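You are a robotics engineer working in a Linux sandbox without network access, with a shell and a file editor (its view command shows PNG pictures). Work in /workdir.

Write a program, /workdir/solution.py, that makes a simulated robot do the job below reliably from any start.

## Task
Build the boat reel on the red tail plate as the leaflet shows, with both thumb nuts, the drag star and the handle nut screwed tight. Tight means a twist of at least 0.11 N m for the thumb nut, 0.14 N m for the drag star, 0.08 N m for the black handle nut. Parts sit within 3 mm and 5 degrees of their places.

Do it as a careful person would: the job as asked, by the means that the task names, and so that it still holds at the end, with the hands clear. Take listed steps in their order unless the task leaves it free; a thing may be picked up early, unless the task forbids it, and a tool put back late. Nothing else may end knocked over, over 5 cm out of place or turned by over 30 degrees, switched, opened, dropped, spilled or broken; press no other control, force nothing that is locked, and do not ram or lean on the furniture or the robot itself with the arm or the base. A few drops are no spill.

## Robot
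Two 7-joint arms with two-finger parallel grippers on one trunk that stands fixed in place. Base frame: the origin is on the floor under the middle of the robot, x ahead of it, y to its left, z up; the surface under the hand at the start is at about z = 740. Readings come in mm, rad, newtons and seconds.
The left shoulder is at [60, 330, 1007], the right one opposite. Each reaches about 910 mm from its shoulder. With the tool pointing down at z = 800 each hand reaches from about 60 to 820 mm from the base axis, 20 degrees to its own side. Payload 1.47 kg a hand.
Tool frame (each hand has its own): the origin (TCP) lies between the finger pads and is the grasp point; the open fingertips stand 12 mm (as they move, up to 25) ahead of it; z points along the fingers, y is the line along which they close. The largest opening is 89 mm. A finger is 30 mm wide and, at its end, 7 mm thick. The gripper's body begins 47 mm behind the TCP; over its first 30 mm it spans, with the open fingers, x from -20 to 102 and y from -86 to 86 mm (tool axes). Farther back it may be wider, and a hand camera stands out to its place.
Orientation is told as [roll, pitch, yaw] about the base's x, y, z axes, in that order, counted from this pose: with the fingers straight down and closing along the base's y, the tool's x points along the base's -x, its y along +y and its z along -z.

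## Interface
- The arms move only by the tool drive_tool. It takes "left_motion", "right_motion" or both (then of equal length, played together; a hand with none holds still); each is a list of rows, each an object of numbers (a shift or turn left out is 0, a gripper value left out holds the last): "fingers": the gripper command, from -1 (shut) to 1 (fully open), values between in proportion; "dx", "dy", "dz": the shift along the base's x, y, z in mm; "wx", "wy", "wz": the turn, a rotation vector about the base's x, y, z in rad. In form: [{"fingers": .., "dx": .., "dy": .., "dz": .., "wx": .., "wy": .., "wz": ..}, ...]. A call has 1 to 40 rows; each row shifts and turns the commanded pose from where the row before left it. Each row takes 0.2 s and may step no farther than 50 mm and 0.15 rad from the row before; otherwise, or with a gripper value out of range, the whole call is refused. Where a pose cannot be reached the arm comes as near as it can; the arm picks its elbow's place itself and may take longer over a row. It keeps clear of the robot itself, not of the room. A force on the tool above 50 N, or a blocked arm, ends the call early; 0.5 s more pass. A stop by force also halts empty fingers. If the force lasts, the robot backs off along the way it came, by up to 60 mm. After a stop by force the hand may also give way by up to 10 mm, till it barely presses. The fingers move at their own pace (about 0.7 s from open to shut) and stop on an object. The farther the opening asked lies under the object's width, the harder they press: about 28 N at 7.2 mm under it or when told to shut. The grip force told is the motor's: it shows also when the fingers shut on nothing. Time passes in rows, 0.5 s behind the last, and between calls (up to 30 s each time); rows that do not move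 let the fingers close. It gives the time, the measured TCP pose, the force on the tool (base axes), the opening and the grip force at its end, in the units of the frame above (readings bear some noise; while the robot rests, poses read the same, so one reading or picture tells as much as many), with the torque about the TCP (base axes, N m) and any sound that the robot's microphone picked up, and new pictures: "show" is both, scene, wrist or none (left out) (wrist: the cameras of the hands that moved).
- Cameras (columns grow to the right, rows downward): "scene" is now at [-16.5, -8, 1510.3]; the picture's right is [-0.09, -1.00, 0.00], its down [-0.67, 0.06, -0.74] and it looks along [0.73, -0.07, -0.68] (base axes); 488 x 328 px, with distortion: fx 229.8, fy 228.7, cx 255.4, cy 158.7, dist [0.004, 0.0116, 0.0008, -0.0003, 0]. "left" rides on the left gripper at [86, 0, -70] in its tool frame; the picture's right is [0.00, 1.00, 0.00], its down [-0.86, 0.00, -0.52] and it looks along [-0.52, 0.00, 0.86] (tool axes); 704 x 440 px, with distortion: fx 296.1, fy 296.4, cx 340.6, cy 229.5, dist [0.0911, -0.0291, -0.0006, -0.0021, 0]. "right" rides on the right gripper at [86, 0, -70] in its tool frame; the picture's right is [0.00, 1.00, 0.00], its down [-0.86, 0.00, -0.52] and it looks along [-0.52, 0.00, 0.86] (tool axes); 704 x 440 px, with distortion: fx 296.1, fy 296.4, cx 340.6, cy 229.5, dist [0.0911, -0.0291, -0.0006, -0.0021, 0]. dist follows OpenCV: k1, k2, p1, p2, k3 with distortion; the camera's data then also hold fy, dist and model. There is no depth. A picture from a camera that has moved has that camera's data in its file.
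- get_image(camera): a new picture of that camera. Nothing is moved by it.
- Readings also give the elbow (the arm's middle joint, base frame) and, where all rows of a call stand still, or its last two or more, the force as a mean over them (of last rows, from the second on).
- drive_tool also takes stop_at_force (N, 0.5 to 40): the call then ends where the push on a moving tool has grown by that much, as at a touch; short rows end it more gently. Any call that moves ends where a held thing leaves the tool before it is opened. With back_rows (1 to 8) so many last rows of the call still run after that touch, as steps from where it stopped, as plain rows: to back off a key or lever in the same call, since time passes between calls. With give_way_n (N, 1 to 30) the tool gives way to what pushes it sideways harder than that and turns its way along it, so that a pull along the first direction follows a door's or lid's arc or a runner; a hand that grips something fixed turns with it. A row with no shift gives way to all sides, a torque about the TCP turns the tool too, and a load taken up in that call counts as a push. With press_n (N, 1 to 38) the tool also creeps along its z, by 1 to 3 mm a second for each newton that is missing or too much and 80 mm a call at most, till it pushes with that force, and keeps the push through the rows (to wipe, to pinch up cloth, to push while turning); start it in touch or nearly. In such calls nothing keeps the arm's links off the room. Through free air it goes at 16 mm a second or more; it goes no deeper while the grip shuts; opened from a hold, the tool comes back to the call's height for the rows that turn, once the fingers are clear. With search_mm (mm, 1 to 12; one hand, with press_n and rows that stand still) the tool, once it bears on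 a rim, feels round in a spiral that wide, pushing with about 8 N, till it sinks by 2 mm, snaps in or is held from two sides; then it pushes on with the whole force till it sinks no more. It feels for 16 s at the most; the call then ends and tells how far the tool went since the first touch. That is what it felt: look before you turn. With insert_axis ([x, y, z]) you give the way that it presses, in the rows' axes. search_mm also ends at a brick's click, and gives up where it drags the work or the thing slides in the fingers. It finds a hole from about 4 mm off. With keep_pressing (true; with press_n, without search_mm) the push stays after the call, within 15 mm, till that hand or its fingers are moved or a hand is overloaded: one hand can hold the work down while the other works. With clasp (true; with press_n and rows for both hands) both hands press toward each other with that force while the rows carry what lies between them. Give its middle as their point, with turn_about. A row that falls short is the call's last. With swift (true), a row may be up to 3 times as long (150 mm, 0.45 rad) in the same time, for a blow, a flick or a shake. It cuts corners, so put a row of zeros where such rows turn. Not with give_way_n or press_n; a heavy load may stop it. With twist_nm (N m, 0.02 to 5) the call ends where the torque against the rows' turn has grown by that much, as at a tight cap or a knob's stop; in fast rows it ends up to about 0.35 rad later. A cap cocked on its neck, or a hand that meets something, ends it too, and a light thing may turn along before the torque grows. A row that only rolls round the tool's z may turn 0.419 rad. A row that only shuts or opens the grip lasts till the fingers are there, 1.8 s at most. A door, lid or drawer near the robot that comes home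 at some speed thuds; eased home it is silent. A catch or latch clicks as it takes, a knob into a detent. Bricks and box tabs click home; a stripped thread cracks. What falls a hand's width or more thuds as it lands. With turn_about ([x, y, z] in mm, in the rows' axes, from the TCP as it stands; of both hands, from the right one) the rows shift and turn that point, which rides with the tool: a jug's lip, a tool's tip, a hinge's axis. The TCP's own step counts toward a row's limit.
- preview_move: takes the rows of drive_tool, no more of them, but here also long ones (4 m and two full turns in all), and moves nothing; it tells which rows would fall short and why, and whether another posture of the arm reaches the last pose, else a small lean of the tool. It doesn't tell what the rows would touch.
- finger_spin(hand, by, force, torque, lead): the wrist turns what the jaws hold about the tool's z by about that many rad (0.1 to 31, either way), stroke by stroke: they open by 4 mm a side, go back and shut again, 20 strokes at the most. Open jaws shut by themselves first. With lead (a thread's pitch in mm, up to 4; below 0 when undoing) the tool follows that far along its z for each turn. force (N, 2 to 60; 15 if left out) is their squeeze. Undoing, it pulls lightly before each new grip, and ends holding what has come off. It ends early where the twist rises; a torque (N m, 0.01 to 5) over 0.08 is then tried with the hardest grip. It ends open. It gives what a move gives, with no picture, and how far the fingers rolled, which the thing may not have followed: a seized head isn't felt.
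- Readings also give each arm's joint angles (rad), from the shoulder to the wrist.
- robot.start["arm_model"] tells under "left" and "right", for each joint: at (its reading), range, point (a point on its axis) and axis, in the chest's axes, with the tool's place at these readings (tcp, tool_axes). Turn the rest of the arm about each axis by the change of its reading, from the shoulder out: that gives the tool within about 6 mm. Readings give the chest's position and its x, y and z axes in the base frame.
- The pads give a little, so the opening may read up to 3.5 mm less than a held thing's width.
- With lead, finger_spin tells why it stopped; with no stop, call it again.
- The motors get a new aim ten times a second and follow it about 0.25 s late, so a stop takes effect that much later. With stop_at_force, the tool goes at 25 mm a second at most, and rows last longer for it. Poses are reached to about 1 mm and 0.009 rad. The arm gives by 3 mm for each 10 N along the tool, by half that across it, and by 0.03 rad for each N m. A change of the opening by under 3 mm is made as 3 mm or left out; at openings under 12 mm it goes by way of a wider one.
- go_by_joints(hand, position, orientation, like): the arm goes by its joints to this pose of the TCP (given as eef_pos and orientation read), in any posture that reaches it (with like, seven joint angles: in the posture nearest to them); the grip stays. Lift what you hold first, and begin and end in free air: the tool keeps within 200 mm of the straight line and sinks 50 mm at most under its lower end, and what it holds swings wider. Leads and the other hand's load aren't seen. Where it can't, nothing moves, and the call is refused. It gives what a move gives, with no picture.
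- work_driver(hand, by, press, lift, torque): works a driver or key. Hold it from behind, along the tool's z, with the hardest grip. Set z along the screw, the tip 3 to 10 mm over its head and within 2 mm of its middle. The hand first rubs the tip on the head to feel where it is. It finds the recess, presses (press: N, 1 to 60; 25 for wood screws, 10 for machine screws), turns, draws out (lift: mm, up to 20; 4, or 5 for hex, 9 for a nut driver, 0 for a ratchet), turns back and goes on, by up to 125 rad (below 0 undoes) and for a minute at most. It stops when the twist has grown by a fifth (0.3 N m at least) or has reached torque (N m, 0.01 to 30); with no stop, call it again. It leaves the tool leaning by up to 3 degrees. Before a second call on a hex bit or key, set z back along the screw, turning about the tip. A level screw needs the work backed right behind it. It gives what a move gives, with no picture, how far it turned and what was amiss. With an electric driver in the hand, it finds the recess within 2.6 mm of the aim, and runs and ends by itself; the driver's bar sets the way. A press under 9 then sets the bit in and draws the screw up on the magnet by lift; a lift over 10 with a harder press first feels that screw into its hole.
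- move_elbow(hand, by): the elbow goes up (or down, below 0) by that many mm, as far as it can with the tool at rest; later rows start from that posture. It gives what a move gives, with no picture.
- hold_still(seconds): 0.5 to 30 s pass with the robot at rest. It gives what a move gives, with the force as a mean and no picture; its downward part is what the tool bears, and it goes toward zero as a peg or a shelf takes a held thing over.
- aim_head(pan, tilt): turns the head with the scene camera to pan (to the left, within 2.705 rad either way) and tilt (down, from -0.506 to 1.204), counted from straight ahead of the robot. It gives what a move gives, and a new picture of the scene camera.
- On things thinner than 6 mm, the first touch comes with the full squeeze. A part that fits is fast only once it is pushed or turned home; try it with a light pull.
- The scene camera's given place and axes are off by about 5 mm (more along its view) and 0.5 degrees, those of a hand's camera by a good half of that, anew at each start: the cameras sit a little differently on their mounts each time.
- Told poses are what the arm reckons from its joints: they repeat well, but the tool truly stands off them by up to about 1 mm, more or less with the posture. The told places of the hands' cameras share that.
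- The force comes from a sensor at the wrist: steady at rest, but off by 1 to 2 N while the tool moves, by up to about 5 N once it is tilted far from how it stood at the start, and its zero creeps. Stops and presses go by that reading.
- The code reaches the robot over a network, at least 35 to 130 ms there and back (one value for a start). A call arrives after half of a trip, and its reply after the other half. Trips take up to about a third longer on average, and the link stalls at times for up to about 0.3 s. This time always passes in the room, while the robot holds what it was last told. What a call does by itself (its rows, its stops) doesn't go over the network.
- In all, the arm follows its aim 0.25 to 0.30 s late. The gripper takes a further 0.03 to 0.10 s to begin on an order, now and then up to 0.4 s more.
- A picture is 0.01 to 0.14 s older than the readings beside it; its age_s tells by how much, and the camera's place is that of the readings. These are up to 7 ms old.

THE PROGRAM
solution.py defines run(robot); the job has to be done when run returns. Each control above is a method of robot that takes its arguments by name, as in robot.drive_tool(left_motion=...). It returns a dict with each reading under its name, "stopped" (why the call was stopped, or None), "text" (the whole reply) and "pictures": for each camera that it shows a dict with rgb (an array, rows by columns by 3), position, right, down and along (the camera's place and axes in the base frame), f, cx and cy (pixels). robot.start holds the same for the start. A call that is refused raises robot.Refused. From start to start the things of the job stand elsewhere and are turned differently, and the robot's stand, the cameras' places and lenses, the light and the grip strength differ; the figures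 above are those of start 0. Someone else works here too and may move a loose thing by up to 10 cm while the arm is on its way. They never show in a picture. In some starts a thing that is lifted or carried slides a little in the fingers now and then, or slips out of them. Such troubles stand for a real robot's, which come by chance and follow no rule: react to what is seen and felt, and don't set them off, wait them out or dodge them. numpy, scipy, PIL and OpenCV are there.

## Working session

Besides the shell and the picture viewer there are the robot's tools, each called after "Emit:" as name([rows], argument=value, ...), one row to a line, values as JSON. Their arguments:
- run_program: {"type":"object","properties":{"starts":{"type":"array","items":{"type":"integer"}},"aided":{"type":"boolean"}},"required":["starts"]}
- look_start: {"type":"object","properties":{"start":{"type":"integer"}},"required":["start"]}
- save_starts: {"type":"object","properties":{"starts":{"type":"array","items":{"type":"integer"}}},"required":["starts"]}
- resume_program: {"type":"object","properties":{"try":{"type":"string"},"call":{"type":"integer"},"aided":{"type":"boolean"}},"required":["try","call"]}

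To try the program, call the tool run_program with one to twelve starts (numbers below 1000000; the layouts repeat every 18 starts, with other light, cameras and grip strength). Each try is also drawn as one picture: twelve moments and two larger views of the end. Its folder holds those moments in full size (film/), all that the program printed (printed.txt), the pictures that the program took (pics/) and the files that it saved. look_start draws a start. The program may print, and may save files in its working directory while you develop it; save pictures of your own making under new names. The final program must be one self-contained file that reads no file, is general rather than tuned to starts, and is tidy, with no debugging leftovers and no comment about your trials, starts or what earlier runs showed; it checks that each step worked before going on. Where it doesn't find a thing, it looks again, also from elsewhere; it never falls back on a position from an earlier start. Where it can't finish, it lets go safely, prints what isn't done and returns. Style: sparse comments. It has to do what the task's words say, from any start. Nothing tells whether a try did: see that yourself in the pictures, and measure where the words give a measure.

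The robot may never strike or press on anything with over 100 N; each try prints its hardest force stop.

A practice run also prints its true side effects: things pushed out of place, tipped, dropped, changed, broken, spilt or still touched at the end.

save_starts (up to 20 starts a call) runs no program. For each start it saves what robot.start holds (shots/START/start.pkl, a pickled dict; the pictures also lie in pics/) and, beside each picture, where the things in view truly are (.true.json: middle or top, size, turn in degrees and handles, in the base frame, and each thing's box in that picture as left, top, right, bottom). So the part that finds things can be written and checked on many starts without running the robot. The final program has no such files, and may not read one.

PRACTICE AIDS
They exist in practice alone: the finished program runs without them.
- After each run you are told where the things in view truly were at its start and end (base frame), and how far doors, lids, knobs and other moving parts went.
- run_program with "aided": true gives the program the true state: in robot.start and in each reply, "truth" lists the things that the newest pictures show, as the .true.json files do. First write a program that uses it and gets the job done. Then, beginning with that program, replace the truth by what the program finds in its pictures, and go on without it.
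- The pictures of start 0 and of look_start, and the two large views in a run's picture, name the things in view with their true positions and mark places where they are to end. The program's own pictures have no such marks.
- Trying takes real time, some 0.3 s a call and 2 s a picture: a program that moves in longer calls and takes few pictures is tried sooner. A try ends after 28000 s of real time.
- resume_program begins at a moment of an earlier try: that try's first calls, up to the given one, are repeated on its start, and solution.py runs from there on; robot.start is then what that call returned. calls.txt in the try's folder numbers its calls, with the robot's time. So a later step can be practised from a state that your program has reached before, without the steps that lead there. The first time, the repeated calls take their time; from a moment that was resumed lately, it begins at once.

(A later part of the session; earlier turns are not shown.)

```bash
cd /workdir; cat src/h_job.py
```

```text
# ---------------------------------------------------------------- the job

FIRST_TURN = 1.6    # rad that a nut is turned to start it
BEARING = 0.055     # a twist that a running nut doesn't put up


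class Job(Bench):
    def build(self):
        self.survey()
        for part in self.parts:
            self.fit(part)
        self.square_crank()

    def fit(self, part):
        """Puts a part in its place, however often it has to be found and taken anew."""
        shunned, height, parked = [], None, 0
        for _ in range(14):
            if height is None:
                self.find(part)
            plan, height = self.plan(part, shunned, parked), None
            if not plan:
                part.pose = None
            elif not self.pick(part, plan):
                shunned.append(plan.start @ plan.grasp)
            elif plan.parks:
                parked += 1
                self.set_down(plan.arm, plan.goal)
            else:
                shunned.append(plan.start @ plan.grasp)
                height = self.deliver(part, plan)
                if height is not None and (self.screw(part, height) if part.thread else abs(height) < 2):
                    return self.built.append(part)
                if part.thread and height is not None:
                    part.pose = height = None
        raise Stuck(f"the {part.name} won't go into its place")

    def deliver(self, part, plan):
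        """Takes a held part to its rods. Returns how far over its seat it is left there; None if it is elsewhere."""
        arm, seat = plan.arm, self.tail @ part.seat
        if self.insert(arm, inv(self.tail) @ plan.goal):
            if part.thread:
                self.let_go_of_nut(arm)
                return part.thread.travel
            self.release(arm)
            return self.height_on_rod(part, (part.pose - seat)[2, 3])
        self.put_aside(arm)
        return self.height_on_rod(part, part.rise - 8) if norm((part.pose - seat)[:2, 3]) < 10 else None

    # ------------------------------------------------------------ picking and placing

    def plan(self, part, shunned, parked):
        """The best way straight to the part's seat or, if that is much worse, to a spot where it stands better."""
        room, seat, spot = self.room(part), self.tail @ part.seat, self.free_spot(part)
        steepest = 25 if part.thread else 60
        direct = plan_move(part, self.choice(), room, partial(to_seat, part, seat, room.near(seat[:3, 3], 330)),
                           np.radians(np.arange(-steepest, steepest + 1, 5)), shunned, 25)
        if direct and (direct.cost < 9 + 4 * parked or tilt_of(part.pose) < 0.1 and norm(part.pose[:3, 3] - spot) < 80):
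            return direct
        staged = plan_move(part, self.choice(), room, partial(to_table, part, spot, room.near(spot, 330)),
                           np.radians(np.arange(-180, 180, 6)), shunned, direct.cost - 7 if direct else 35)
        if staged:
            staged.parks = True
        return staged or direct

    def pick(self, part, plan):
        """Grasps and lifts the part. Returns whether it is held."""
        arm, opening = plan.arm, part.width + SPARE + 3
        if not self.go(arm, plan.start @ plan.grasp @ shift(z=-BACK), opening, look=True):
            return False
        blockers = self.blockers(part)
        start = refine(part.shape, plan.start, self.views, [1, 1, 0.1, 1e-4, 1e-4, 0.01 if part.spins else 1e-4],
                       blockers, (4, 3))
        share, count = edge_fit(part.shape, start, self.views, blockers)
        if share < 0.35 and count > 15:
            return False
        goal = start @ plan.grasp
        if self.slide(arm, goal @ shift(z=-22), 5, 5):
            arm.trim()
            self.slide(arm, goal, 2.5, 4)
        error = (inv(arm.tool) @ goal)[:3, 3]
        if norm(error) < 3:
            self.fingers(arm, 0)
            if abs(arm.opening - part.width) < 3.5:
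                arm.held, arm.grip, part.pose = part, shift(error[0], 0, error[2]) @ inv(plan.grasp), None
                self.slide(arm, shift(z=35) @ arm.aim, 5)
                return self.holding(arm)
            self.fingers(arm, max(opening, arm.opening + 6))
        self.slide(arm, goal @ shift(z=-BACK), 10)
        return False

    def holding(self, arm):
        """Whether the load is still there; if not, it is to be looked for under the hand."""
        part = arm.held
        if part and not part.fills(arm.opening):
            T = arm.tool @ arm.grip
            part.pose, arm.held = shift(z=TABLE + 15 - apply(T, part.shape.centre)[2]) @ T, None
            self.slide(arm, shift(z=30) @ arm.aim, 10, look=True)
        return arm.held is not None

    def release(self, arm):
        part, arm.held = arm.held, None
        part.pose = arm.tool @ arm.grip
        self.fingers(arm, part.width + SPARE)
        self.slide(arm, arm.aim @ shift(z=-BACK), 7, look=True)

    def set_down(self, arm, goal):
        if self.go(arm, shift(z=25) @ goal @ inv(arm.grip), look=True):
            self.refit_grip(arm)
            self.slide(arm, shift(z=25) @ goal @ inv(arm.grip), 5)
            self.slide(arm, shift(z=-1) @ goal @ inv(arm.grip), 2, 3)
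            if self.holding(arm):
                self.release(arm)
        elif self.holding(arm):
            self.slide(arm, shift(z=TABLE - arm.aim[2, 3]) @ arm.aim, 4, 3)
            self.release(arm)

    def put_aside(self, arm):
        if self.holding(arm):
            part, spot = arm.held, self.free_spot(arm.held)
            goal = to_table(part, spot, self.room(), arm, arm.tool @ arm.grip, inv(arm.grip))[1]
            self.set_down(arm, shift(*spot) if goal is None else goal)

    def refit_grip(self, arm, trust=0.25):
        """Sees how the load sits in the fingers; that it slid or tipped there must fit better by trust."""
        part, T = arm.held, arm.tool @ arm.grip
        closing, spin = arm.grip[1, :3], 0.003 if part.spins else 1e-4
        frame = T @ shift(*part.grip[:2], np.mean(part.grip[2:])) @ turn(z=np.arctan2(-closing[0], closing[1]))
        best = refine(part.shape, T, self.views, [0.6, 0.3, 0.05, 1e-4, 1e-4, spin], frame=frame)
        bar = edge_fit(part.shape, best, self.views)[0] + trust
        for slid, tipped in itertools.product((0, 3, 6), (0, -0.12, 0.12)) if bar < 0.85 else ():
            start = frame @ shift(z=-slid) @ turn(y=tipped) @ inv(frame) @ T
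            P = refine(part.shape, start, self.views, [1.5, 0.3, 0.7, 0.004, 0.06, 5 * spin], frame=frame)
            bar, best = max((bar, best), (edge_fit(part.shape, P, self.views)[0], P), key=lambda option: option[0])
        arm.grip = inv(arm.tool) @ best

    # ------------------------------------------------------------ seating

    def insert(self, arm, local):
        """Slides the load down its rods to this pose in the tail's frame, feeling round wherever it sticks."""
        part = arm.held
        tip, end = part.tip - local[2, 3], part.thread.travel if part.thread else 0

        def tool(height, nudge, yaw=0):
            return shift(*nudge, height) @ self.tail @ local @ about((*part.grip[:2], 0), turn(z=yaw)) @ inv(arm.grip)

        if not self.go(arm, tool(tip + 8, (0, 0)), look=True):
            return False
        height, lowest, misses = tip + 4, tip, 0
        while misses < 20 and self.holding(arm):
            on_rod = lowest < tip
            if not on_rod and misses in (0, 10):
                self.refit_grip(arm, 0.05 if misses else 0.25)
                self.refit_reel(self.views, [(part.shape, arm.tool @ arm.grip)])
                middle, k = np.zeros(2), 0
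            nudge = middle + (0.55 if on_rod else 0.9) * np.sqrt(k) * np.array([np.cos(2.4 * k), np.sin(2.4 * k)])
            yaw = 0.022 * (0, 1, -1, 0, 2, -2)[misses % 6] * (part.shape is COVER)
            self.slide(arm, tool(height, nudge, yaw), 3)
            if not on_rod:
                arm.trim()
                self.slide(arm, tool(height - 1, nudge, yaw), 3)
                free = arm.force
            self.slide(arm, tool(end - 2.5, nudge, yaw), 1.2, min(4 + misses, 8) if on_rod else 3.5)
            height = (inv(self.tail @ local) @ arm.tool @ arm.grip)[2, 3]
            if height > tip + 2.5:
                arm.grip, height = inv(arm.tool) @ shift(z=tip - height) @ arm.tool @ arm.grip, tip
            may_drop = misses > 7 and height < tip - 8 and part.spins != 1
            if height < end + (2.8 if part.thread else 3.5) or may_drop:
                if not part.thread or self.bites(arm, free, height < tip - 6):
                    return self.holding(arm)
            elif height < lowest - 2.5:
                lowest, middle, misses, k = height, nudge, 0, 0
            if not self.holding(arm):
                break
            height, misses, k = height + (2.5 if lowest < tip else 4), misses + 1, k + 1
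            self.slide(arm, tool(height, nudge, yaw), 2, look=misses == 10)
            push = (arm.force - free)[:2]
            if lowest < tip and norm(push) > 1.5:
                middle, k = nudge + unit(push) * min(0.35 * norm(push), 1.1), 0
        if arm.held:
            self.slide(arm, shift(z=tip + 15 - height) @ arm.aim, 4)
        return False

    def caught(self, arm, free):
        """Whether a rod holds the load against a light push to either side."""
        rest, pushes = shift(z=0.3 * (arm.force - free)[2]) @ arm.aim, []
        for side in (-1, 1):
            self.slide(arm, shift(0, 2.5 * side, 0.7) @ rest, 1.3)
            pushes.append(side * (free - arm.force)[1])
        self.slide(arm, rest, 1.3)
        return min(pushes) > 1.2

    def bites(self, arm, free, on_rod):
        """Starts a nut on its thread, and tries it with a light pull."""
        on_rod = on_rod or self.caught(arm, free)
        axis = (arm.tool @ arm.grip)[:3, 3]
        self.stroke(arm, axis, FIRST_TURN, 0.13, 1)
        if on_rod:
            return True
        self.slide(arm, shift(z=2 + 0.3 * (arm.force - free)[2]) @ arm.aim, 1)
        if arm.force[2] < free[2] - 1.2:
            return self.slide(arm, shift(z=-2) @ arm.aim, 1)
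        self.stroke(arm, axis, -FIRST_TURN, 0.13)
        return False

    def height_on_rod(self, part, highest):
        """How far over its seat the pictures show a part; None if they don't show it on its rods."""
        views, blockers = list(self.views), self.blockers(part)
        seat = self.tail @ part.seat
        seat = seat @ turn(z=yaw_of(inv(seat) @ part.pose) * (part.spins != 1))
        for _ in range(3):
            options = []
            for height in np.arange(0, max(highest, 0) + 4, 3):
                T = refine(part.shape, shift(z=height) @ seat, views, [0.4, 0.4, 1, 0.01, 0.01, 0.01], blockers, (3,))
                options.append((edge_fit(part.shape, T, views, blockers)[0] + 0.1 * (height == 0), T))
            share, T = max(options, key=lambda option: option[0])
            height = (inv(seat) @ T)[2, 3]
            if share > 0.55 and (abs(height) < 2 or len(views) > 2):
                part.pose = shift(z=height * (abs(height) >= 2)) @ seat
                return height
            self.view(apply(seat, part.shape.centre), 150, views, but=part)
        part.pose = None
        self.update(views)
        return None

    # ------------------------------------------------------------ screwing

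    def stroke(self, arm, axis, angle, step, sink=0, **options):
        """Turns the hand clockwise about an upright axis. Returns the angle that it went."""
        start, before, count = arm.aim, arm.tool, int(abs(angle) / step) + 1
        path = [shift(z=-sink * u) @ about(axis, turn(z=-angle * u)) @ start for u in np.arange(1, count + 1) / count]
        self.drive({arm: path + path[-1:]}, swift=step > 0.14, **options)
        return angle / 2 + wrap(yaw_of(before @ inv(arm.tool)) - angle / 2)

    def let_go_of_nut(self, arm):
        part, arm.held = arm.held, None
        seat = self.tail @ part.seat
        part.pose = shift(z=part.thread.travel) @ seat @ turn(z=yaw_of(inv(seat) @ arm.tool @ arm.grip))
        self.fingers(arm, part.width + SPARE)
        self.slide(arm, shift(z=part.rise) @ arm.aim, 6)

    def screw(self, part, height):
        """Takes a nut that stands this high on its thread and screws it home. Returns whether it is tight."""
        seat = self.tail @ part.seat
        strokes = plan_strokes(part, seat, self.choice(), self.room(part).near(seat[:3, 3], 330))
        if not strokes:
            raise Stuck(f"there is no room to turn the {part.name}")
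        arm, grasp, first, last = strokes
        yaw = first - (first - yaw_of(inv(seat) @ part.pose)) % part.pace
        if not self.go(arm, shift(z=part.rise) @ seat @ turn(z=yaw) @ grasp, part.width + SPARE, look=True):
            raise Stuck(f"the {part.name} is out of reach")
        self.refit_reel(self.views, [(part.shape, part.pose)])
        borne = self.run_down(part, height, arm, grasp, yaw, first, last)
        self.slide(arm, shift(z=part.rise + 10) @ arm.aim, 6)
        print(f"The {part.name} bears {borne:.2f} N m.")
        return borne > part.thread.least

    def run_down(self, part, height, arm, grasp, yaw, first, last):
        """Turns a nut, between these yaws at a stroke, till it is tight. Returns the greatest twist that it bore."""
        thread, seat = part.thread, self.tail @ part.seat
        lead = thread.pitch / (2 * pi)
        left, seated, tries, borne = height / lead - FIRST_TURN, False, 0, 0

        def nut(yaw, left):
            return shift(z=max(left, 0) * lead) @ seat @ turn(z=yaw)

        self.slide(arm, nut(yaw, left) @ grasp, 2, 4)
        while left > -16 * pi and tries < 6:
            free, idle = arm.force, arm.twist(seat[:3, 3])
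            self.fingers(arm, 0)
            if not part.fills(arm.opening):
                self.fingers(arm, part.width + SPARE)
                break
            seat[:2, 3] += np.clip(0.08 * (arm.force - free)[:2], -0.5, 0.5)
            if seated:
                angle, twist = self.tighten(arm, seat[:3, 3], yaw - last, thread.twist, idle)
                seated, borne = twist > BEARING, max(borne, twist)
                tries += seated
            else:
                angle = self.stroke(arm, seat[:3, 3], yaw - last, 0.05 if left - (yaw - last) < 0.8 * pi else 0.28,
                                    np.clip(left, 0, yaw - last) * lead, twist_nm=0.08)
                seated = bool(self.stopped) or arm.twist(seat[:3, 3]) - idle > BEARING
            left, yaw, bound = left - angle, yaw - angle, arm.force
            self.fingers(arm, part.width + SPARE)
            if borne > thread.least + 0.03 * (tries < 3):
                break
            seat[:2, 3] += np.clip(0.05 * (bound - arm.force)[:2], -0.5, 0.5)
            back = (first - yaw) // part.pace * part.pace * (not seated or yaw - last < 1.9)
            arm.trim()
            self.fly({arm: [nut(yaw + u * back, left) @ grasp for u in np.linspace(0, 1, int(back / 0.36) + 2)]})
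            yaw += back
        part.pose = self.tail @ part.seat @ turn(z=yaw)
        return borne

    def tighten(self, arm, axis, most, twist, idle):
        """Turns a nut on in short steps, till it bears this twist or the pads have slipped round it.

        A stop by twist would spring back and ease the nut. Returns the angle and the greatest twist.
        """
        angle = borne = slipped = 0
        while angle < most - 0.08 and borne < twist and slipped < 1.5 and (angle < 0.5 or borne > BEARING):
            angle += max(self.stroke(arm, axis, 0.08, 0.05), 0.02)
            borne = max(borne, arm.twist(axis) - idle)
            slipped += 0.08 * (borne > BEARING)
        return angle, borne

    # ------------------------------------------------------------ ending

    def crank_yaw(self, crank):
        """How far the pictures show the crank turned from its place."""
        views = []
        for _ in range(2):
            self.view(apply(crank.pose, CRANK.centre), 160, views, but=crank)
        self.refit_reel(views)
        seat, blockers = self.tail @ crank.seat, self.blockers(crank)
        fits = [refine(CRANK, seat @ T, views, [0.4, 0.4, 0.5, 0.01, 0.03, 0.06], blockers, (5, 3), seat) for T in yaws(60)]
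        yaw = yaw_of(inv(seat) @ max(fits, key=lambda T: edge_fit(CRANK, T, views, blockers)[0]))
        crank.pose = seat @ turn(z=yaw)
        return yaw

    def square_crank(self):
        """Where the crank has swung aside, nudges it back by its knob."""
        crank = self.parts[-2]
        for _ in range(12):
            yaw = self.crank_yaw(crank)
            if abs(yaw) < 0.05:
                return
            seat, room = self.tail @ crank.seat, self.room(crank)
            aim = yaw - np.clip(yaw, -0.4, 0.4)
            tools = [seat @ turn(z=aim) @ shift(*KNOB, 45) @ T @ DOWN for T in yaws(2)]
            _, arm, T = min(((extra + arm.strain(T) + way_cost(arm, T, room, Hand(17, 70)), arm, T)
                             for arm, extra in self.choice() for T in tools), key=lambda option: option[0])
            if self.go(arm, T @ shift(z=-35), 70) and self.slide(arm, T, 3, 4):
                self.fingers(arm, 17)
                self.fingers(arm, 40)
                crank.pose = seat @ turn(z=aim)
            self.slide(arm, shift(z=35) @ arm.aim, 7)
        raise Stuck("the crank won't point the way that the leaflet shows")

    def finish(self):
        for arm in self.arms:
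            self.put_aside(arm)
        self.retire()


def run(robot):
    job = Job(robot)
    try:
        job.build()
        print("The reel is built.")
    except Exception as reason:
        print(f"Stopped: {reason}. Not fitted:", ", ".join(p.name for p in job.parts if p not in job.built) or "none")
    try:
        job.finish()
    except Exception as reason:
        print(f"The hands could not be taken clear: {reason}")
```

```bash
cd /workdir; cat src/b_models.py; cat src/f_plans.py
```

```text
# ---------------------------------------------------------------- the kit, in mm, each part as it sits in the reel

STUDS = [(-39.0, 0.0), (39.0, 0.0)]
FOOT_RODS = [(-18.0, 34.6), (18.0, 34.6)]
SHAFT = (0.0, -23.0)
KNOB = (-51.0, 0.0)

JIG = Shape(block(-69.7, 69.7, -69.7, 69.7, 0.5, 11.4, SLATE),
            *[rod(s * x, y, 9.3, 11.4, 22.7, CREAM) for x, y in [(37.2, 37.4), (45.4, -26.1), (11.6, -54.8)]
              for s in (-1, 1)])
TAIL = Shape(rod(0, 0, 94, 2, 13.6, RED), block(-5.9, 5.9, -58.8, -46, 2, 9, STEEL),
             rod(0, -40, 11, 13.6, 57.6, STEEL), rod(0, 0, 4.3, 13.6, 75.6, STEEL),
             *[rod(*p, 4.5, 13.6, 89.4, STEEL) for p in STUDS], *[rod(*p, 4.3, 13.6, 65, STEEL) for p in FOOT_RODS])
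SPOOL = Shape(rod(0, 0, 58.4, 0.5, 2, STEEL), rod(0, 0, 50.6, 2, 40.5, BRASS), rod(0, 0, 58.4, 40.5, 42, STEEL),
              bore(0, 0, 7, 0.5, 42))
FOOT = Shape(rod(-18, 0, 10.6, 0, 44, STEEL), rod(18, 0, 10.6, 0, 44, STEEL), block(-17, 17, 4, 8.5, 4, 40, STEEL),
             Prism([(-38, 18), (-28, 14.8), (-12, 13), (12, 13), (28, 14.8), (38, 18),
                    (38, 26), (28, 29.2), (12, 31), (-12, 31), (-28, 29.2), (-38, 26)], -11.5, -8.5, STEEL, turn(x=pi / 2)),
             bore(-18, 0, 5.1, 0, 44), bore(18, 0, 5.1, 0, 44))
PILLAR = Shape(rod(0, 0, 11.8, 0, 43.7, STEEL), bore(0, 0, 5.1, 0, 43.7))
BRIDGE = Shape(rod(0, 0, 94, 0.8, 3.6, STEEL), rod(*SHAFT, 7.5, 3.6, 48, STEEL), rod(*SHAFT, 5.5, 48, 69, STEEL),
               *[bore(*p, 4.8, 0.8, 3.6) for p in [(0, 0)] + STUDS + FOOT_RODS])
PINION = Shape(rod(0, 0, 13.4, 0, 12, STEEL), bore(0, 0, 4.8, 0, 12))
GEAR = Shape(rod(0, 0, 31.6, 0, 8, BRASS), bore(0, 0, 8, 0, 8))
WASHER = Shape(rod(0, 0, 26.8, 0.3, 2.6, BLACK), bore(0, 0, 8, 0.3, 2.6))
SPACER = Shape(rod(0, 0, 24.2, 0, 2, BRASS), rod(0, 0, 14.2, 2, 21, BRASS), bore(0, 0, 8, 0, 21))
COVER = Shape(rod(0, 0, 93.6, 0, 19.6, RED), rod(*SHAFT, 24.3, 19.6, 28.5, RED), rod(0, 3.7, 16.4, 19.6, 30, STEEL),
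              bore(*SHAFT, 15, 0, 28.5), *[bore(*p, 4.8, 0, 19.6) for p in STUDS])
THUMB_NUT = Shape(rod(0, 0, 17.6, 0, 9.5, BRASS), bore(0, 0, 4.9, 0, 9.5))
STAR = Shape(*[Prism([(0, -5.5), (27.5, -2.9), (27.5, 2.9), (0, 5.5)], 0.3, 8.7, STEEL, turn(z=0.4 * pi * k))
               for k in range(5)], rod(0, 0, 18.6, 0.3, 8.7, STEEL), bore(0, 0, 8, 0.3, 8.7))
CRANK = Shape(rod(0, 0, 16, 0, 10.4, STEEL), rod(28, 0, 18, 0, 11, STEEL), block(-55, 28, -5.2, 5.2, 0, 4.6, STEEL),
              rod(*KNOB, 17, 6, 33.5, CREAM), bore(0, 0, 6, 0, 10.4))
CAP_NUT = Shape(rod(0, 0, 17.3, 0, 12, BLACK), rod(0, 0, 12.5, 12, 14.8, BLACK), bore(0, 0, 5.8, 0, 5))
STAND = Shape(JIG.prisms[0], rod(0, 0, 94, 14, 25.6, RED))
LEAFLET = Shape(Prism([(-96.5, 0), (96.5, 0), (0, 265)], -210, 210, CREAM, turn(x=pi / 2)))
LEAFLET_ROOM = Shape(Prism([(-101, 0), (101, 0), (5, 275), (-5, 275)], -220, 220, CREAM, turn(x=pi / 2)))


def plank(pegs, top):
    return Shape(block(-100, 100, -135, 135, 0, BOARD, PINE), *[rod(*p, 4.5, BOARD, top, PINE) for p in pegs])


PLANKS = {1: plank([(47, -19), (47, -85), (-32, 93), (-70, 93), (-70, 27), (-68, -13)], 36),
          -1: plank([(58, -15), (-68, 53), (-68, -3), (-68, -53), (-68, -103)], 23)}


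# least: the twist asked for; twist: the one aimed at; clear: how far the fingertips stay over the nut's underside
Thread = namedtuple("Thread", "pitch travel least twist clear", defaults=[-np.inf])


class Part:
    """A part, its seat on the tail plate and the line along its z where the pads may bear."""

    def __init__(self, name, shape, seat, tip, grip, width, closing=None, spins=0, flips=False, thread=None):
        self.name, self.shape, self.seat = name, shape, shift(*seat)
        self.tip = tip              # height of the rod's tip that it goes over
        self.rise = tip - seat[2] + 8       # a height over its seat from which it is clear of that tip
        self.grip = grip            # x, y, lowest z, highest z
        self.width = width
        self.closing = closing      # directions that it may be gripped along; None for any
        self.spins = spins          # how many turns about z look alike; 0 for all
        self.flips = flips          # whether either end may be up
        self.thread = thread
        self.pace = 2 * pi / len(closing) if spins == 5 else 0.01     # the turn from one grip on it to the next
        self.blind = len(shape.mouths) == 1
        self.settles = 0 if spins == 1 else np.degrees(np.arctan2(width / 2, shape.centre[2])) * 0.6
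        self.flip = about(shape.centre, turn(y=pi))
        self.pose = None

    def fills(self, opening):
        """Whether fingers that shut to this opening hold the part; a star is narrower across three of its tips."""
        return -(8 if self.shape is STAR else 4) < opening - self.width < 4

    def grip_frame(self, closing):
        """The frame on the grip line whose y is this closing direction; a star is held by two of its tips."""
        frame = shift(*self.grip[:2]) @ turn(z=closing - pi / 2)
        return frame @ shift(x=6.5 * np.sin(5 * closing)) if self.shape is STAR else frame

    def alike(self, A, B):
        """Whether two poses are much the same but for the part's symmetries."""
        if norm(apply(A, self.shape.centre) - apply(B, self.shape.centre)) > 5:
            return False
        T = inv(A) @ B
        if self.flips and T[2, 2] < 0:
            T = T @ self.flip
        return tilt_of(T) < 0.3 and (not self.spins or abs(wrap(yaw_of(T) * self.spins)) < 0.3 * self.spins)


def kit():
    star_sides = pi / 2 + pi / 5 * np.arange(10)
    return [Part("spool", SPOOL, (0, 0, 14), 76, (0, 0, 28, 42), 58, flips=True),
            Part("foot", FOOT, (0, 34.6, 14), 65, (0, 0, 0, 44), 46.6, [0, pi], 1, True),
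            *[Part("pillar", PILLAR, (*p, 14), 90, (0, 0, 0, 44), 12, flips=True) for p in STUDS[::-1]],
            Part("bridge plate", BRIDGE, (0, 0, 58), 90, (*SHAFT, 8, 46), 7.5, spins=1),
            Part("pinion", PINION, (0, 0, 62), 76, (0, 0, 0, 12), 13.4, flips=True),
            Part("main gear", GEAR, (*SHAFT, 62), 127, (0, 0, 0, 8), 32, flips=True),
            Part("drag washer", WASHER, (*SHAFT, 70), 127, (0, 0, 0, 3), 27, flips=True),
            Part("spacer", SPACER, (*SHAFT, 73), 127, (0, 0, 5, 21), 14.2),
            Part("side cover", COVER, (0, 0, 62), 127, (*SHAFT, 20, 29), 24.5, spins=1),
            *[Part("thumb nut", THUMB_NUT, (*p, 82), 90, (0, 0, 0, 9.5), 18, flips=True,
                   thread=Thread(0.75, 4.7, 0.11, 0.18)) for p in STUDS[::-1]],
            Part("drag star", STAR, (*SHAFT, 94), 127, (0, 0, 0, 9), 54, star_sides, 5, True,
                 Thread(1.2, 7.5, 0.14, 0.21)),
            Part("crank", CRANK, (*SHAFT, 106), 127, (0, 0, 2, 11), 16, [pi / 2, -pi / 2], 1),
            Part("handle nut", CAP_NUT, (*SHAFT, 117), 127, (0, 0, 0, 12), 17.6, thread=Thread(1.0, 8, 0.08, 0.16, 6))]

# ---------------------------------------------------------------- planning

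BACK = 55.0     # how far a hand stands back along its fingers before a grasp and after a release
SPARE = 9.0     # how much wider than a part the fingers open


class Room:
    """What a hand must keep clear of: the table, the slabs on it and the points of all other things."""

    def __init__(self, slabs, things):
        self.heights = np.zeros((1600, 1300), np.uint8)
        for shape, T in slabs:
            outline = apply(T, shape.prisms[0].corners)[:, :2] + [0, 800]
            cv2.fillConvexPoly(self.heights, cv2.convexHull(np.rint(outline).astype(np.int32)), int(BOARD))
        cloud = np.concatenate([apply(T, shape.edges[:, 0]) for shape, T in slabs]
                               + [apply(T, shape.cloud) for shape, T in things])
        self.cloud = cloud[np.argsort(cloud[:, 2])]

    def near(self, point, radius):
        room = copy.copy(self)
        room.cloud = self.cloud[norm(self.cloud[:, :2] - point[:2], axis=1) < radius]
        return room

    def above_ground(self, points):
        u, v = np.clip(points[..., 0], 0, 1299).astype(int), np.clip(points[..., 1] + 800, 0, 1599).astype(int)
        return (points[..., 2] - TABLE - self.heights[v, u]).min(-1)

    def gap(self, arm, T, hand):
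        corners = apply(T, hand.corners)
        gap = self.above_ground(corners)
        points = self.cloud[np.searchsorted(self.cloud[:, 2], corners[:, 2].min() - 15):]
        if T[2, 2] > -0.9:
            wrist = arm.wrist(T)[0]
            gap = min(gap, wrist[2] - TABLE - 85, norm(points - wrist, axis=1).min(initial=99) - 70)
        return min(gap, hand.gap(T[:3, :3].T @ (points - T[:3, 3]).T)) if gap > 0 else gap

    def gap_to(self, shape, T):
        """The gap to the box round a carried shape."""
        corners = apply(T, shape.corners)
        points = apply(inv(T), self.cloud[np.searchsorted(self.cloud[:, 2], corners[:, 2].min() - 15):])
        outside = np.maximum(abs(points - shape.centre) - np.ptp(shape.corners, axis=0) / 2, 0)
        return min(self.above_ground(corners), norm(outside, axis=1).min(initial=99))


def route(arm, goal, room, opening):
    """A clear path that rises, crosses and sinks to the goal; None if there is none."""
    hand, yaw = Hand(min(opening, arm.opening), max(opening, arm.opening)), arm.winding(goal)
    step, swing = (40, 0.2) if arm.held else (55, 0.3)

    def clear(poses, margin, load):
        span, _, bend = arm.posture(np.array(poses))
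        return (span < 646).all() and (bend > 0.25).all() and all(
            room.gap(arm, T, hand) > margin and (not load or room.gap_to(load.shape, T @ arm.grip) > margin)
            for T in poses[::-1])

    def lowest(T):
        load = [apply(T @ arm.grip, arm.held.shape.corners)] if arm.held else []
        return np.concatenate([apply(T, hand.corners), *load])[:, 2].min()

    rises = (0, 15, 35, 60, 100, 150)
    for margin, low in ((12, norm((goal - arm.aim)[:2, 3]) > 20), (5, False)):
        for first, last, detour in sorted(itertools.product(rises, rises, (0, 70, 150)), key=sum):
            A, B = shift(z=first) @ arm.aim, shift(z=last) @ goal
            middle = shift(x=-detour) @ line(A, B, 2, 0.02, yaw)[len(line(A, B, 2, 0.02, yaw)) // 2]
            half = yaw / 2 + wrap(lean_and_yaw(middle)[1] - lean_and_yaw(A)[1] - yaw / 2)
            legs = [(A, middle, half), (middle, B, yaw - half)] if detour else [(A, B, yaw)]
            if low and min(lowest(A), lowest(B)) < TABLE + 62:
                continue
            if (clear([A, B], margin, arm.held) and clear(line(B, goal, 15), 0.3, None)
                    and clear([T for P, Q, a in legs for T in line(P, Q, 15, 0.1, a)], margin, arm.held)):
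                path = [T for P, Q, a in legs for T in line(P, Q, step, swing, a)]
                return ((line(arm.aim, A, step) + [A] if first else []) + path
                        + ([B] + line(B, goal, step) if last else []))
    return None


def viewpoint(arms, point, distance, room, things, eyes, rng):
    """An arm and a pose from which its camera sees the point well, and not from where these eyes did."""
    count = 3000
    axes = attitudes(count, 0.75, rng) @ DOWN[:3, :3]
    pitch, aside = rng.uniform(0.1, 0.7, count), rng.normal(size=count) * 0.2
    sight = unit(np.c_[-np.sin(pitch), aside, np.cos(pitch)])
    away = rng.uniform(distance, distance + 110, count)
    tools = np.tile(np.eye(4), (count, 1, 1))
    tools[:, :3, :3] = axes
    tools[:, :3, 3] = point - np.einsum("nij,nj->ni", axes, EYE + sight * away[:, None])
    sight = np.einsum("nij,nj->ni", axes, sight)
    cost = (away - distance) / 50 + 2 * abs(aside) + 2 * abs(np.arccos(-sight[:, 2]) - 0.6) + 3 * (1 + axes[:, 2, 2])
    cost += sum(4 * ramp(norm(sight - unit(point - eye), axis=1), 0.9, 0) for eye in eyes)
    options = [(c, arm, i) for arm, extra in arms for i, c in enumerate(
        cost + extra + arm.strain(tools) + 0.15 * abs(arm.posture(tools)[1] - arm.side * arm.joints[6])) if c < np.inf]
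    best, hand = (np.inf, None, None), Hand(89, 89)
    for cost, arm, i in sorted(options, key=lambda option: option[0])[:600]:
        if cost < best[0] and room.gap(arm, tools[i], hand) > 14:
            eye = apply(tools[i], EYE)
            rays = point + 8 * DIRECTIONS[::12] - eye
            for shape, T in things:
                cost += 4 * (shape.cast(T, eye, rays)[0] < (0.95 if PINE in shape.colours else 9)).mean()
            best = min(best, (cost, arm, tools[i]), key=lambda option: option[0])
    return best[1:]


def holds(part, pitches, slack=12):
    """The tool's poses about a part's grip line, with that line within slack of the pads' middle, and their costs."""
    low, high = part.grip[2:]
    heights = np.arange(low - 12, high + 12, 1 if high - low < 15 else 2.5)
    pitch, aside, height = (a.ravel() for a in np.meshgrid(pitches, np.arange(-21, 22, 3), heights))
    z = np.linspace(low, high, 30) - height[:, None]
    sine, cosine = np.sin(pitch)[:, None], np.cos(pitch)[:, None]
    across, deep = -aside[:, None] * cosine - z * sine, -aside[:, None] * sine + z * cosine
    covered = (abs(across) <= slack) & (deep > 0.3) & (deep < 36)
    length, wanted = covered.mean(1) * (high - low), min(high - low, 14)
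    middle = (across * covered).sum(1) / np.maximum(covered.sum(1), 1)
    shallow = ramp((deep * covered).max(1), 5, 1)
    cost = 5 * ramp(length, wanted, 0) ** 2 - 0.02 * length + (middle / 10) ** 2 + shallow
    good = length > 0.38 * wanted
    tools = np.tile(np.eye(4), (good.sum(), 1, 1))
    tools[:, :3, :3] = Rotation.from_rotvec(pitch[good, None] * [0, 1, 0]).as_matrix()
    tools[:, 0, 3], tools[:, 2, 3] = aside[good], height[good]
    return tools @ DOWN @ shift(z=-tip_of(part.width)), cost[good], pitch[good]


def tightness(gap):
    return 3 * ramp(gap, 3.5, 0) ** 2 if gap > 0.6 else np.inf


def way_cost(arm, T, room, hand, back=True):
    """The cost of the hand's gaps in this pose and on the way back along its fingers."""
    cost = tightness(room.gap(arm, T, hand))
    for distance in (BACK / 2, BACK) * back:
        if cost < np.inf:
            cost = max(cost, tightness(room.gap(arm, T @ shift(z=-distance), hand)))
    return cost


class Plan:
    """The grasp is the tool's pose in the part's frame; the goal is the part's pose at its release."""

    def __init__(self, cost, arm, start, grasp, goal, parks):
        self.cost, self.arm, self.start, self.grasp, self.goal, self.parks = cost, arm, start, grasp, goal, parks


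def yaws(count):
    return np.array([turn(z=2 * pi * k / count) for k in range(count)])


def to_seat(part, seat, room, arm, start, grasp, limit):
    """The cheapest way to seat a part that is held so: cost and goal."""
    hand, rise = Hand(part.width, part.width + SPARE), shift(z=part.rise)
    goals = seat[None] if part.spins == 1 else seat @ yaws(24)
    strokes = [turn(z=-a) for a in ((0, 0.8, 1.6) if part.thread else (0,))]
    tools = goals @ grasp
    strain = np.max([arm.strain(P) for P in (rise @ tools, tools @ shift(z=-BACK * (not part.thread)),
                                             *[goals @ S @ grasp for S in strokes])], axis=0)
    drops = [d for d in (0, 3, 7, 12, 20, 28, 35) if d == 0 or not part.thread and d < rise[2, 3] - 20]
    best = limit, None
    for i, drop in sorted(itertools.product(range(len(goals)), drops), key=lambda o: strain[o[0]] + o[1] / 4):
        cost, goal = strain[i] + drop / 4, shift(z=drop) @ goals[i]
        if cost >= best[0] - 0.1:
            break
        for S in strokes:
            if cost < best[0]:
                cost += way_cost(arm, goal @ S @ grasp, room, hand, not part.thread) / len(strokes)
        if cost < best[0]:
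            best = cost, goal
    return best


def to_table(part, spot, room, arm, start, grasp, limit=np.inf):
    """The cheapest way to set a part down that is held so, upright if it can be: cost and goal."""
    hand, shape = Hand(part.width, part.width + SPARE), part.shape
    pivot = apply(grasp, (0, 1, 0)) - grasp[:3, 3]
    rests = [(a / 20, a) for a in (0, 10, 20, 30) if a <= part.settles]
    if tilt_of(start) > 2.2:
        rests += [(5, 90), (6, 102), (7.5, 112)]
    elif tilt_of(start) > 1:
        rests += [(12, 90), (14, 78)]
    best = limit, None
    for (extra, angle), sign in itertools.product(rests, (1, -1)):
        T = turn(*sign * np.radians(angle) * pivot)
        if (T @ grasp)[2, 2] > -0.45 or angle == 0 and sign < 0:
            continue
        T = shift(*-apply(T, shape.centre)[:2], -apply(T, shape.corners)[:, 2].min()) @ T
        drop = max(0, 1.5 - apply(T @ grasp, hand.corners)[:, 2].min())
        goals = shift(*spot[:2], TABLE + drop) @ yaws(16) @ T
        costs = extra + (drop / 3) ** 2 + arm.strain(goals @ grasp) + arm.strain(shift(z=60) @ goals @ grasp)
        for i in np.argsort(costs)[:5] if drop < 7 else ():
            if costs[i] < best[0] and way_cost(arm, goals[i] @ grasp, room, hand) < np.inf:
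                best = costs[i], goals[i]
    return best


def plan_move(part, arms, room, destination, pitches, shunned, limit):
    """The cheapest grasp that suits both where the part lies and one of the destination's goals."""
    hand, options, known = Hand(part.width, part.width + SPARE + 3), [], {}
    local, hold_costs, pitch = holds(part, pitches)
    starts = [part.pose, part.pose @ part.flip] if part.flips and tilt_of(part.pose) > 1 else [part.pose]
    closings = np.arange(24) * pi / 12 if part.closing is None else part.closing
    for (arm, extra), start, closing in itertools.product(arms, starts, closings):
        frame = part.grip_frame(closing)
        chosen = np.flatnonzero((start @ frame)[2, :3] @ local[:, :3, 2].T < -0.45)
        tools = start @ frame @ local[chosen]
        lean = np.arccos(-tools[:, 2, 2].clip(-1, 1))
        ground = room.above_ground(hand.corners[::2] @ tools[:, :3, :3].transpose(0, 2, 1) + tools[:, None, :3, 3])
        cost = hold_costs[chosen] + extra + 1.5 * lean + np.maximum(arm.strain(tools), arm.strain(tools @ shift(z=-BACK)))
        cost += np.where(np.isfinite(arm.strain(shift(z=35) @ tools)) & (ground > 0.6), 0, np.inf)
        cost += sum(2 * ramp(norm(tools[:, :3, 1] - T[:3, 1], axis=1), 0.6, 0) for T in shunned)
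        options += [(c + 0.5 * min(abs(pitch[i]), 1), arm, start, frame, i, closing)
                    for c, i in zip(cost, chosen) if c < limit]
    around, best = room.near(part.pose[:3, 3], 300), None
    options.sort(key=lambda option: option[0])
    for cost, arm, start, frame, i, closing in options[:1500] + options[1500::1 + len(options) // 5000]:
        key = arm, i, id(start), closing * bool(part.spins)
        if cost >= limit:
            break
        if cost + known.get(key, (0,))[0] >= limit:
            continue
        grasp, left = frame @ local[i], limit - cost
        own = apply(inv(grasp), part.shape.cloud)
        cost += tightness(hand.gap(own[(abs(own[:, 1]) > part.width / 2 + 1.2) | (own[:, 2] < -30)].T))
        if cost < limit:
            cost += way_cost(arm, start @ grasp, around, hand)
        if cost < limit:
            if key not in known:
                more, goal = destination(arm, start, grasp, left)
                known[key] = (np.inf, None) if goal is None else (more, goal @ grasp)
            if cost + known[key][0] < limit:
                limit = cost + known[key][0] - 0.15
                best = Plan(limit, arm, start, grasp, known[key][1] @ inv(grasp), False)
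    return best


def plan_strokes(part, seat, arms, room):
    """How to turn a nut on its rod: the arm, the grasp, and the nut's yaws that a stroke runs from and to."""
    hand, turns = Hand(part.width, part.width + SPARE), yaws(48)
    local, costs, pitch = holds(part, np.radians(np.arange(-24, 25, 4)), 4)
    lowest = (hand.corners @ local[:, 2, :3].T + local[:, 2, 3]).min(0)
    costs, best = costs + 4 * abs(pitch) + np.where(lowest > part.thread.clear - 0.1, 0, np.inf), (np.inf,)
    for i, (arm, extra) in itertools.product(np.argsort(costs), arms):
        if costs[i] + extra + 2.2 >= best[0]:
            continue
        tools = seat @ turns @ local[i]
        fine = np.isfinite(arm.strain(tools) + arm.strain(shift(z=9) @ tools))
        gaps = np.zeros(48)
        for k in np.flatnonzero(fine) if fine.sum() > 7 else ():
            gaps[k] = room.gap(arm, tools[k], hand)
        for first in np.flatnonzero((gaps > 1.8) & (np.roll(gaps, 1) <= 1.8)):
            run = np.roll(gaps, -first)
            count = min(np.argmin(run > 1.8), 31)
            cost = costs[i] + extra + 45 / count + tightness(np.median(run[:count]))
            if count > 7 and cost < best[0]:
                best = cost, arm, local[i], (first + count - 1) * pi / 24, first * pi / 24
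    return best[1:]
```

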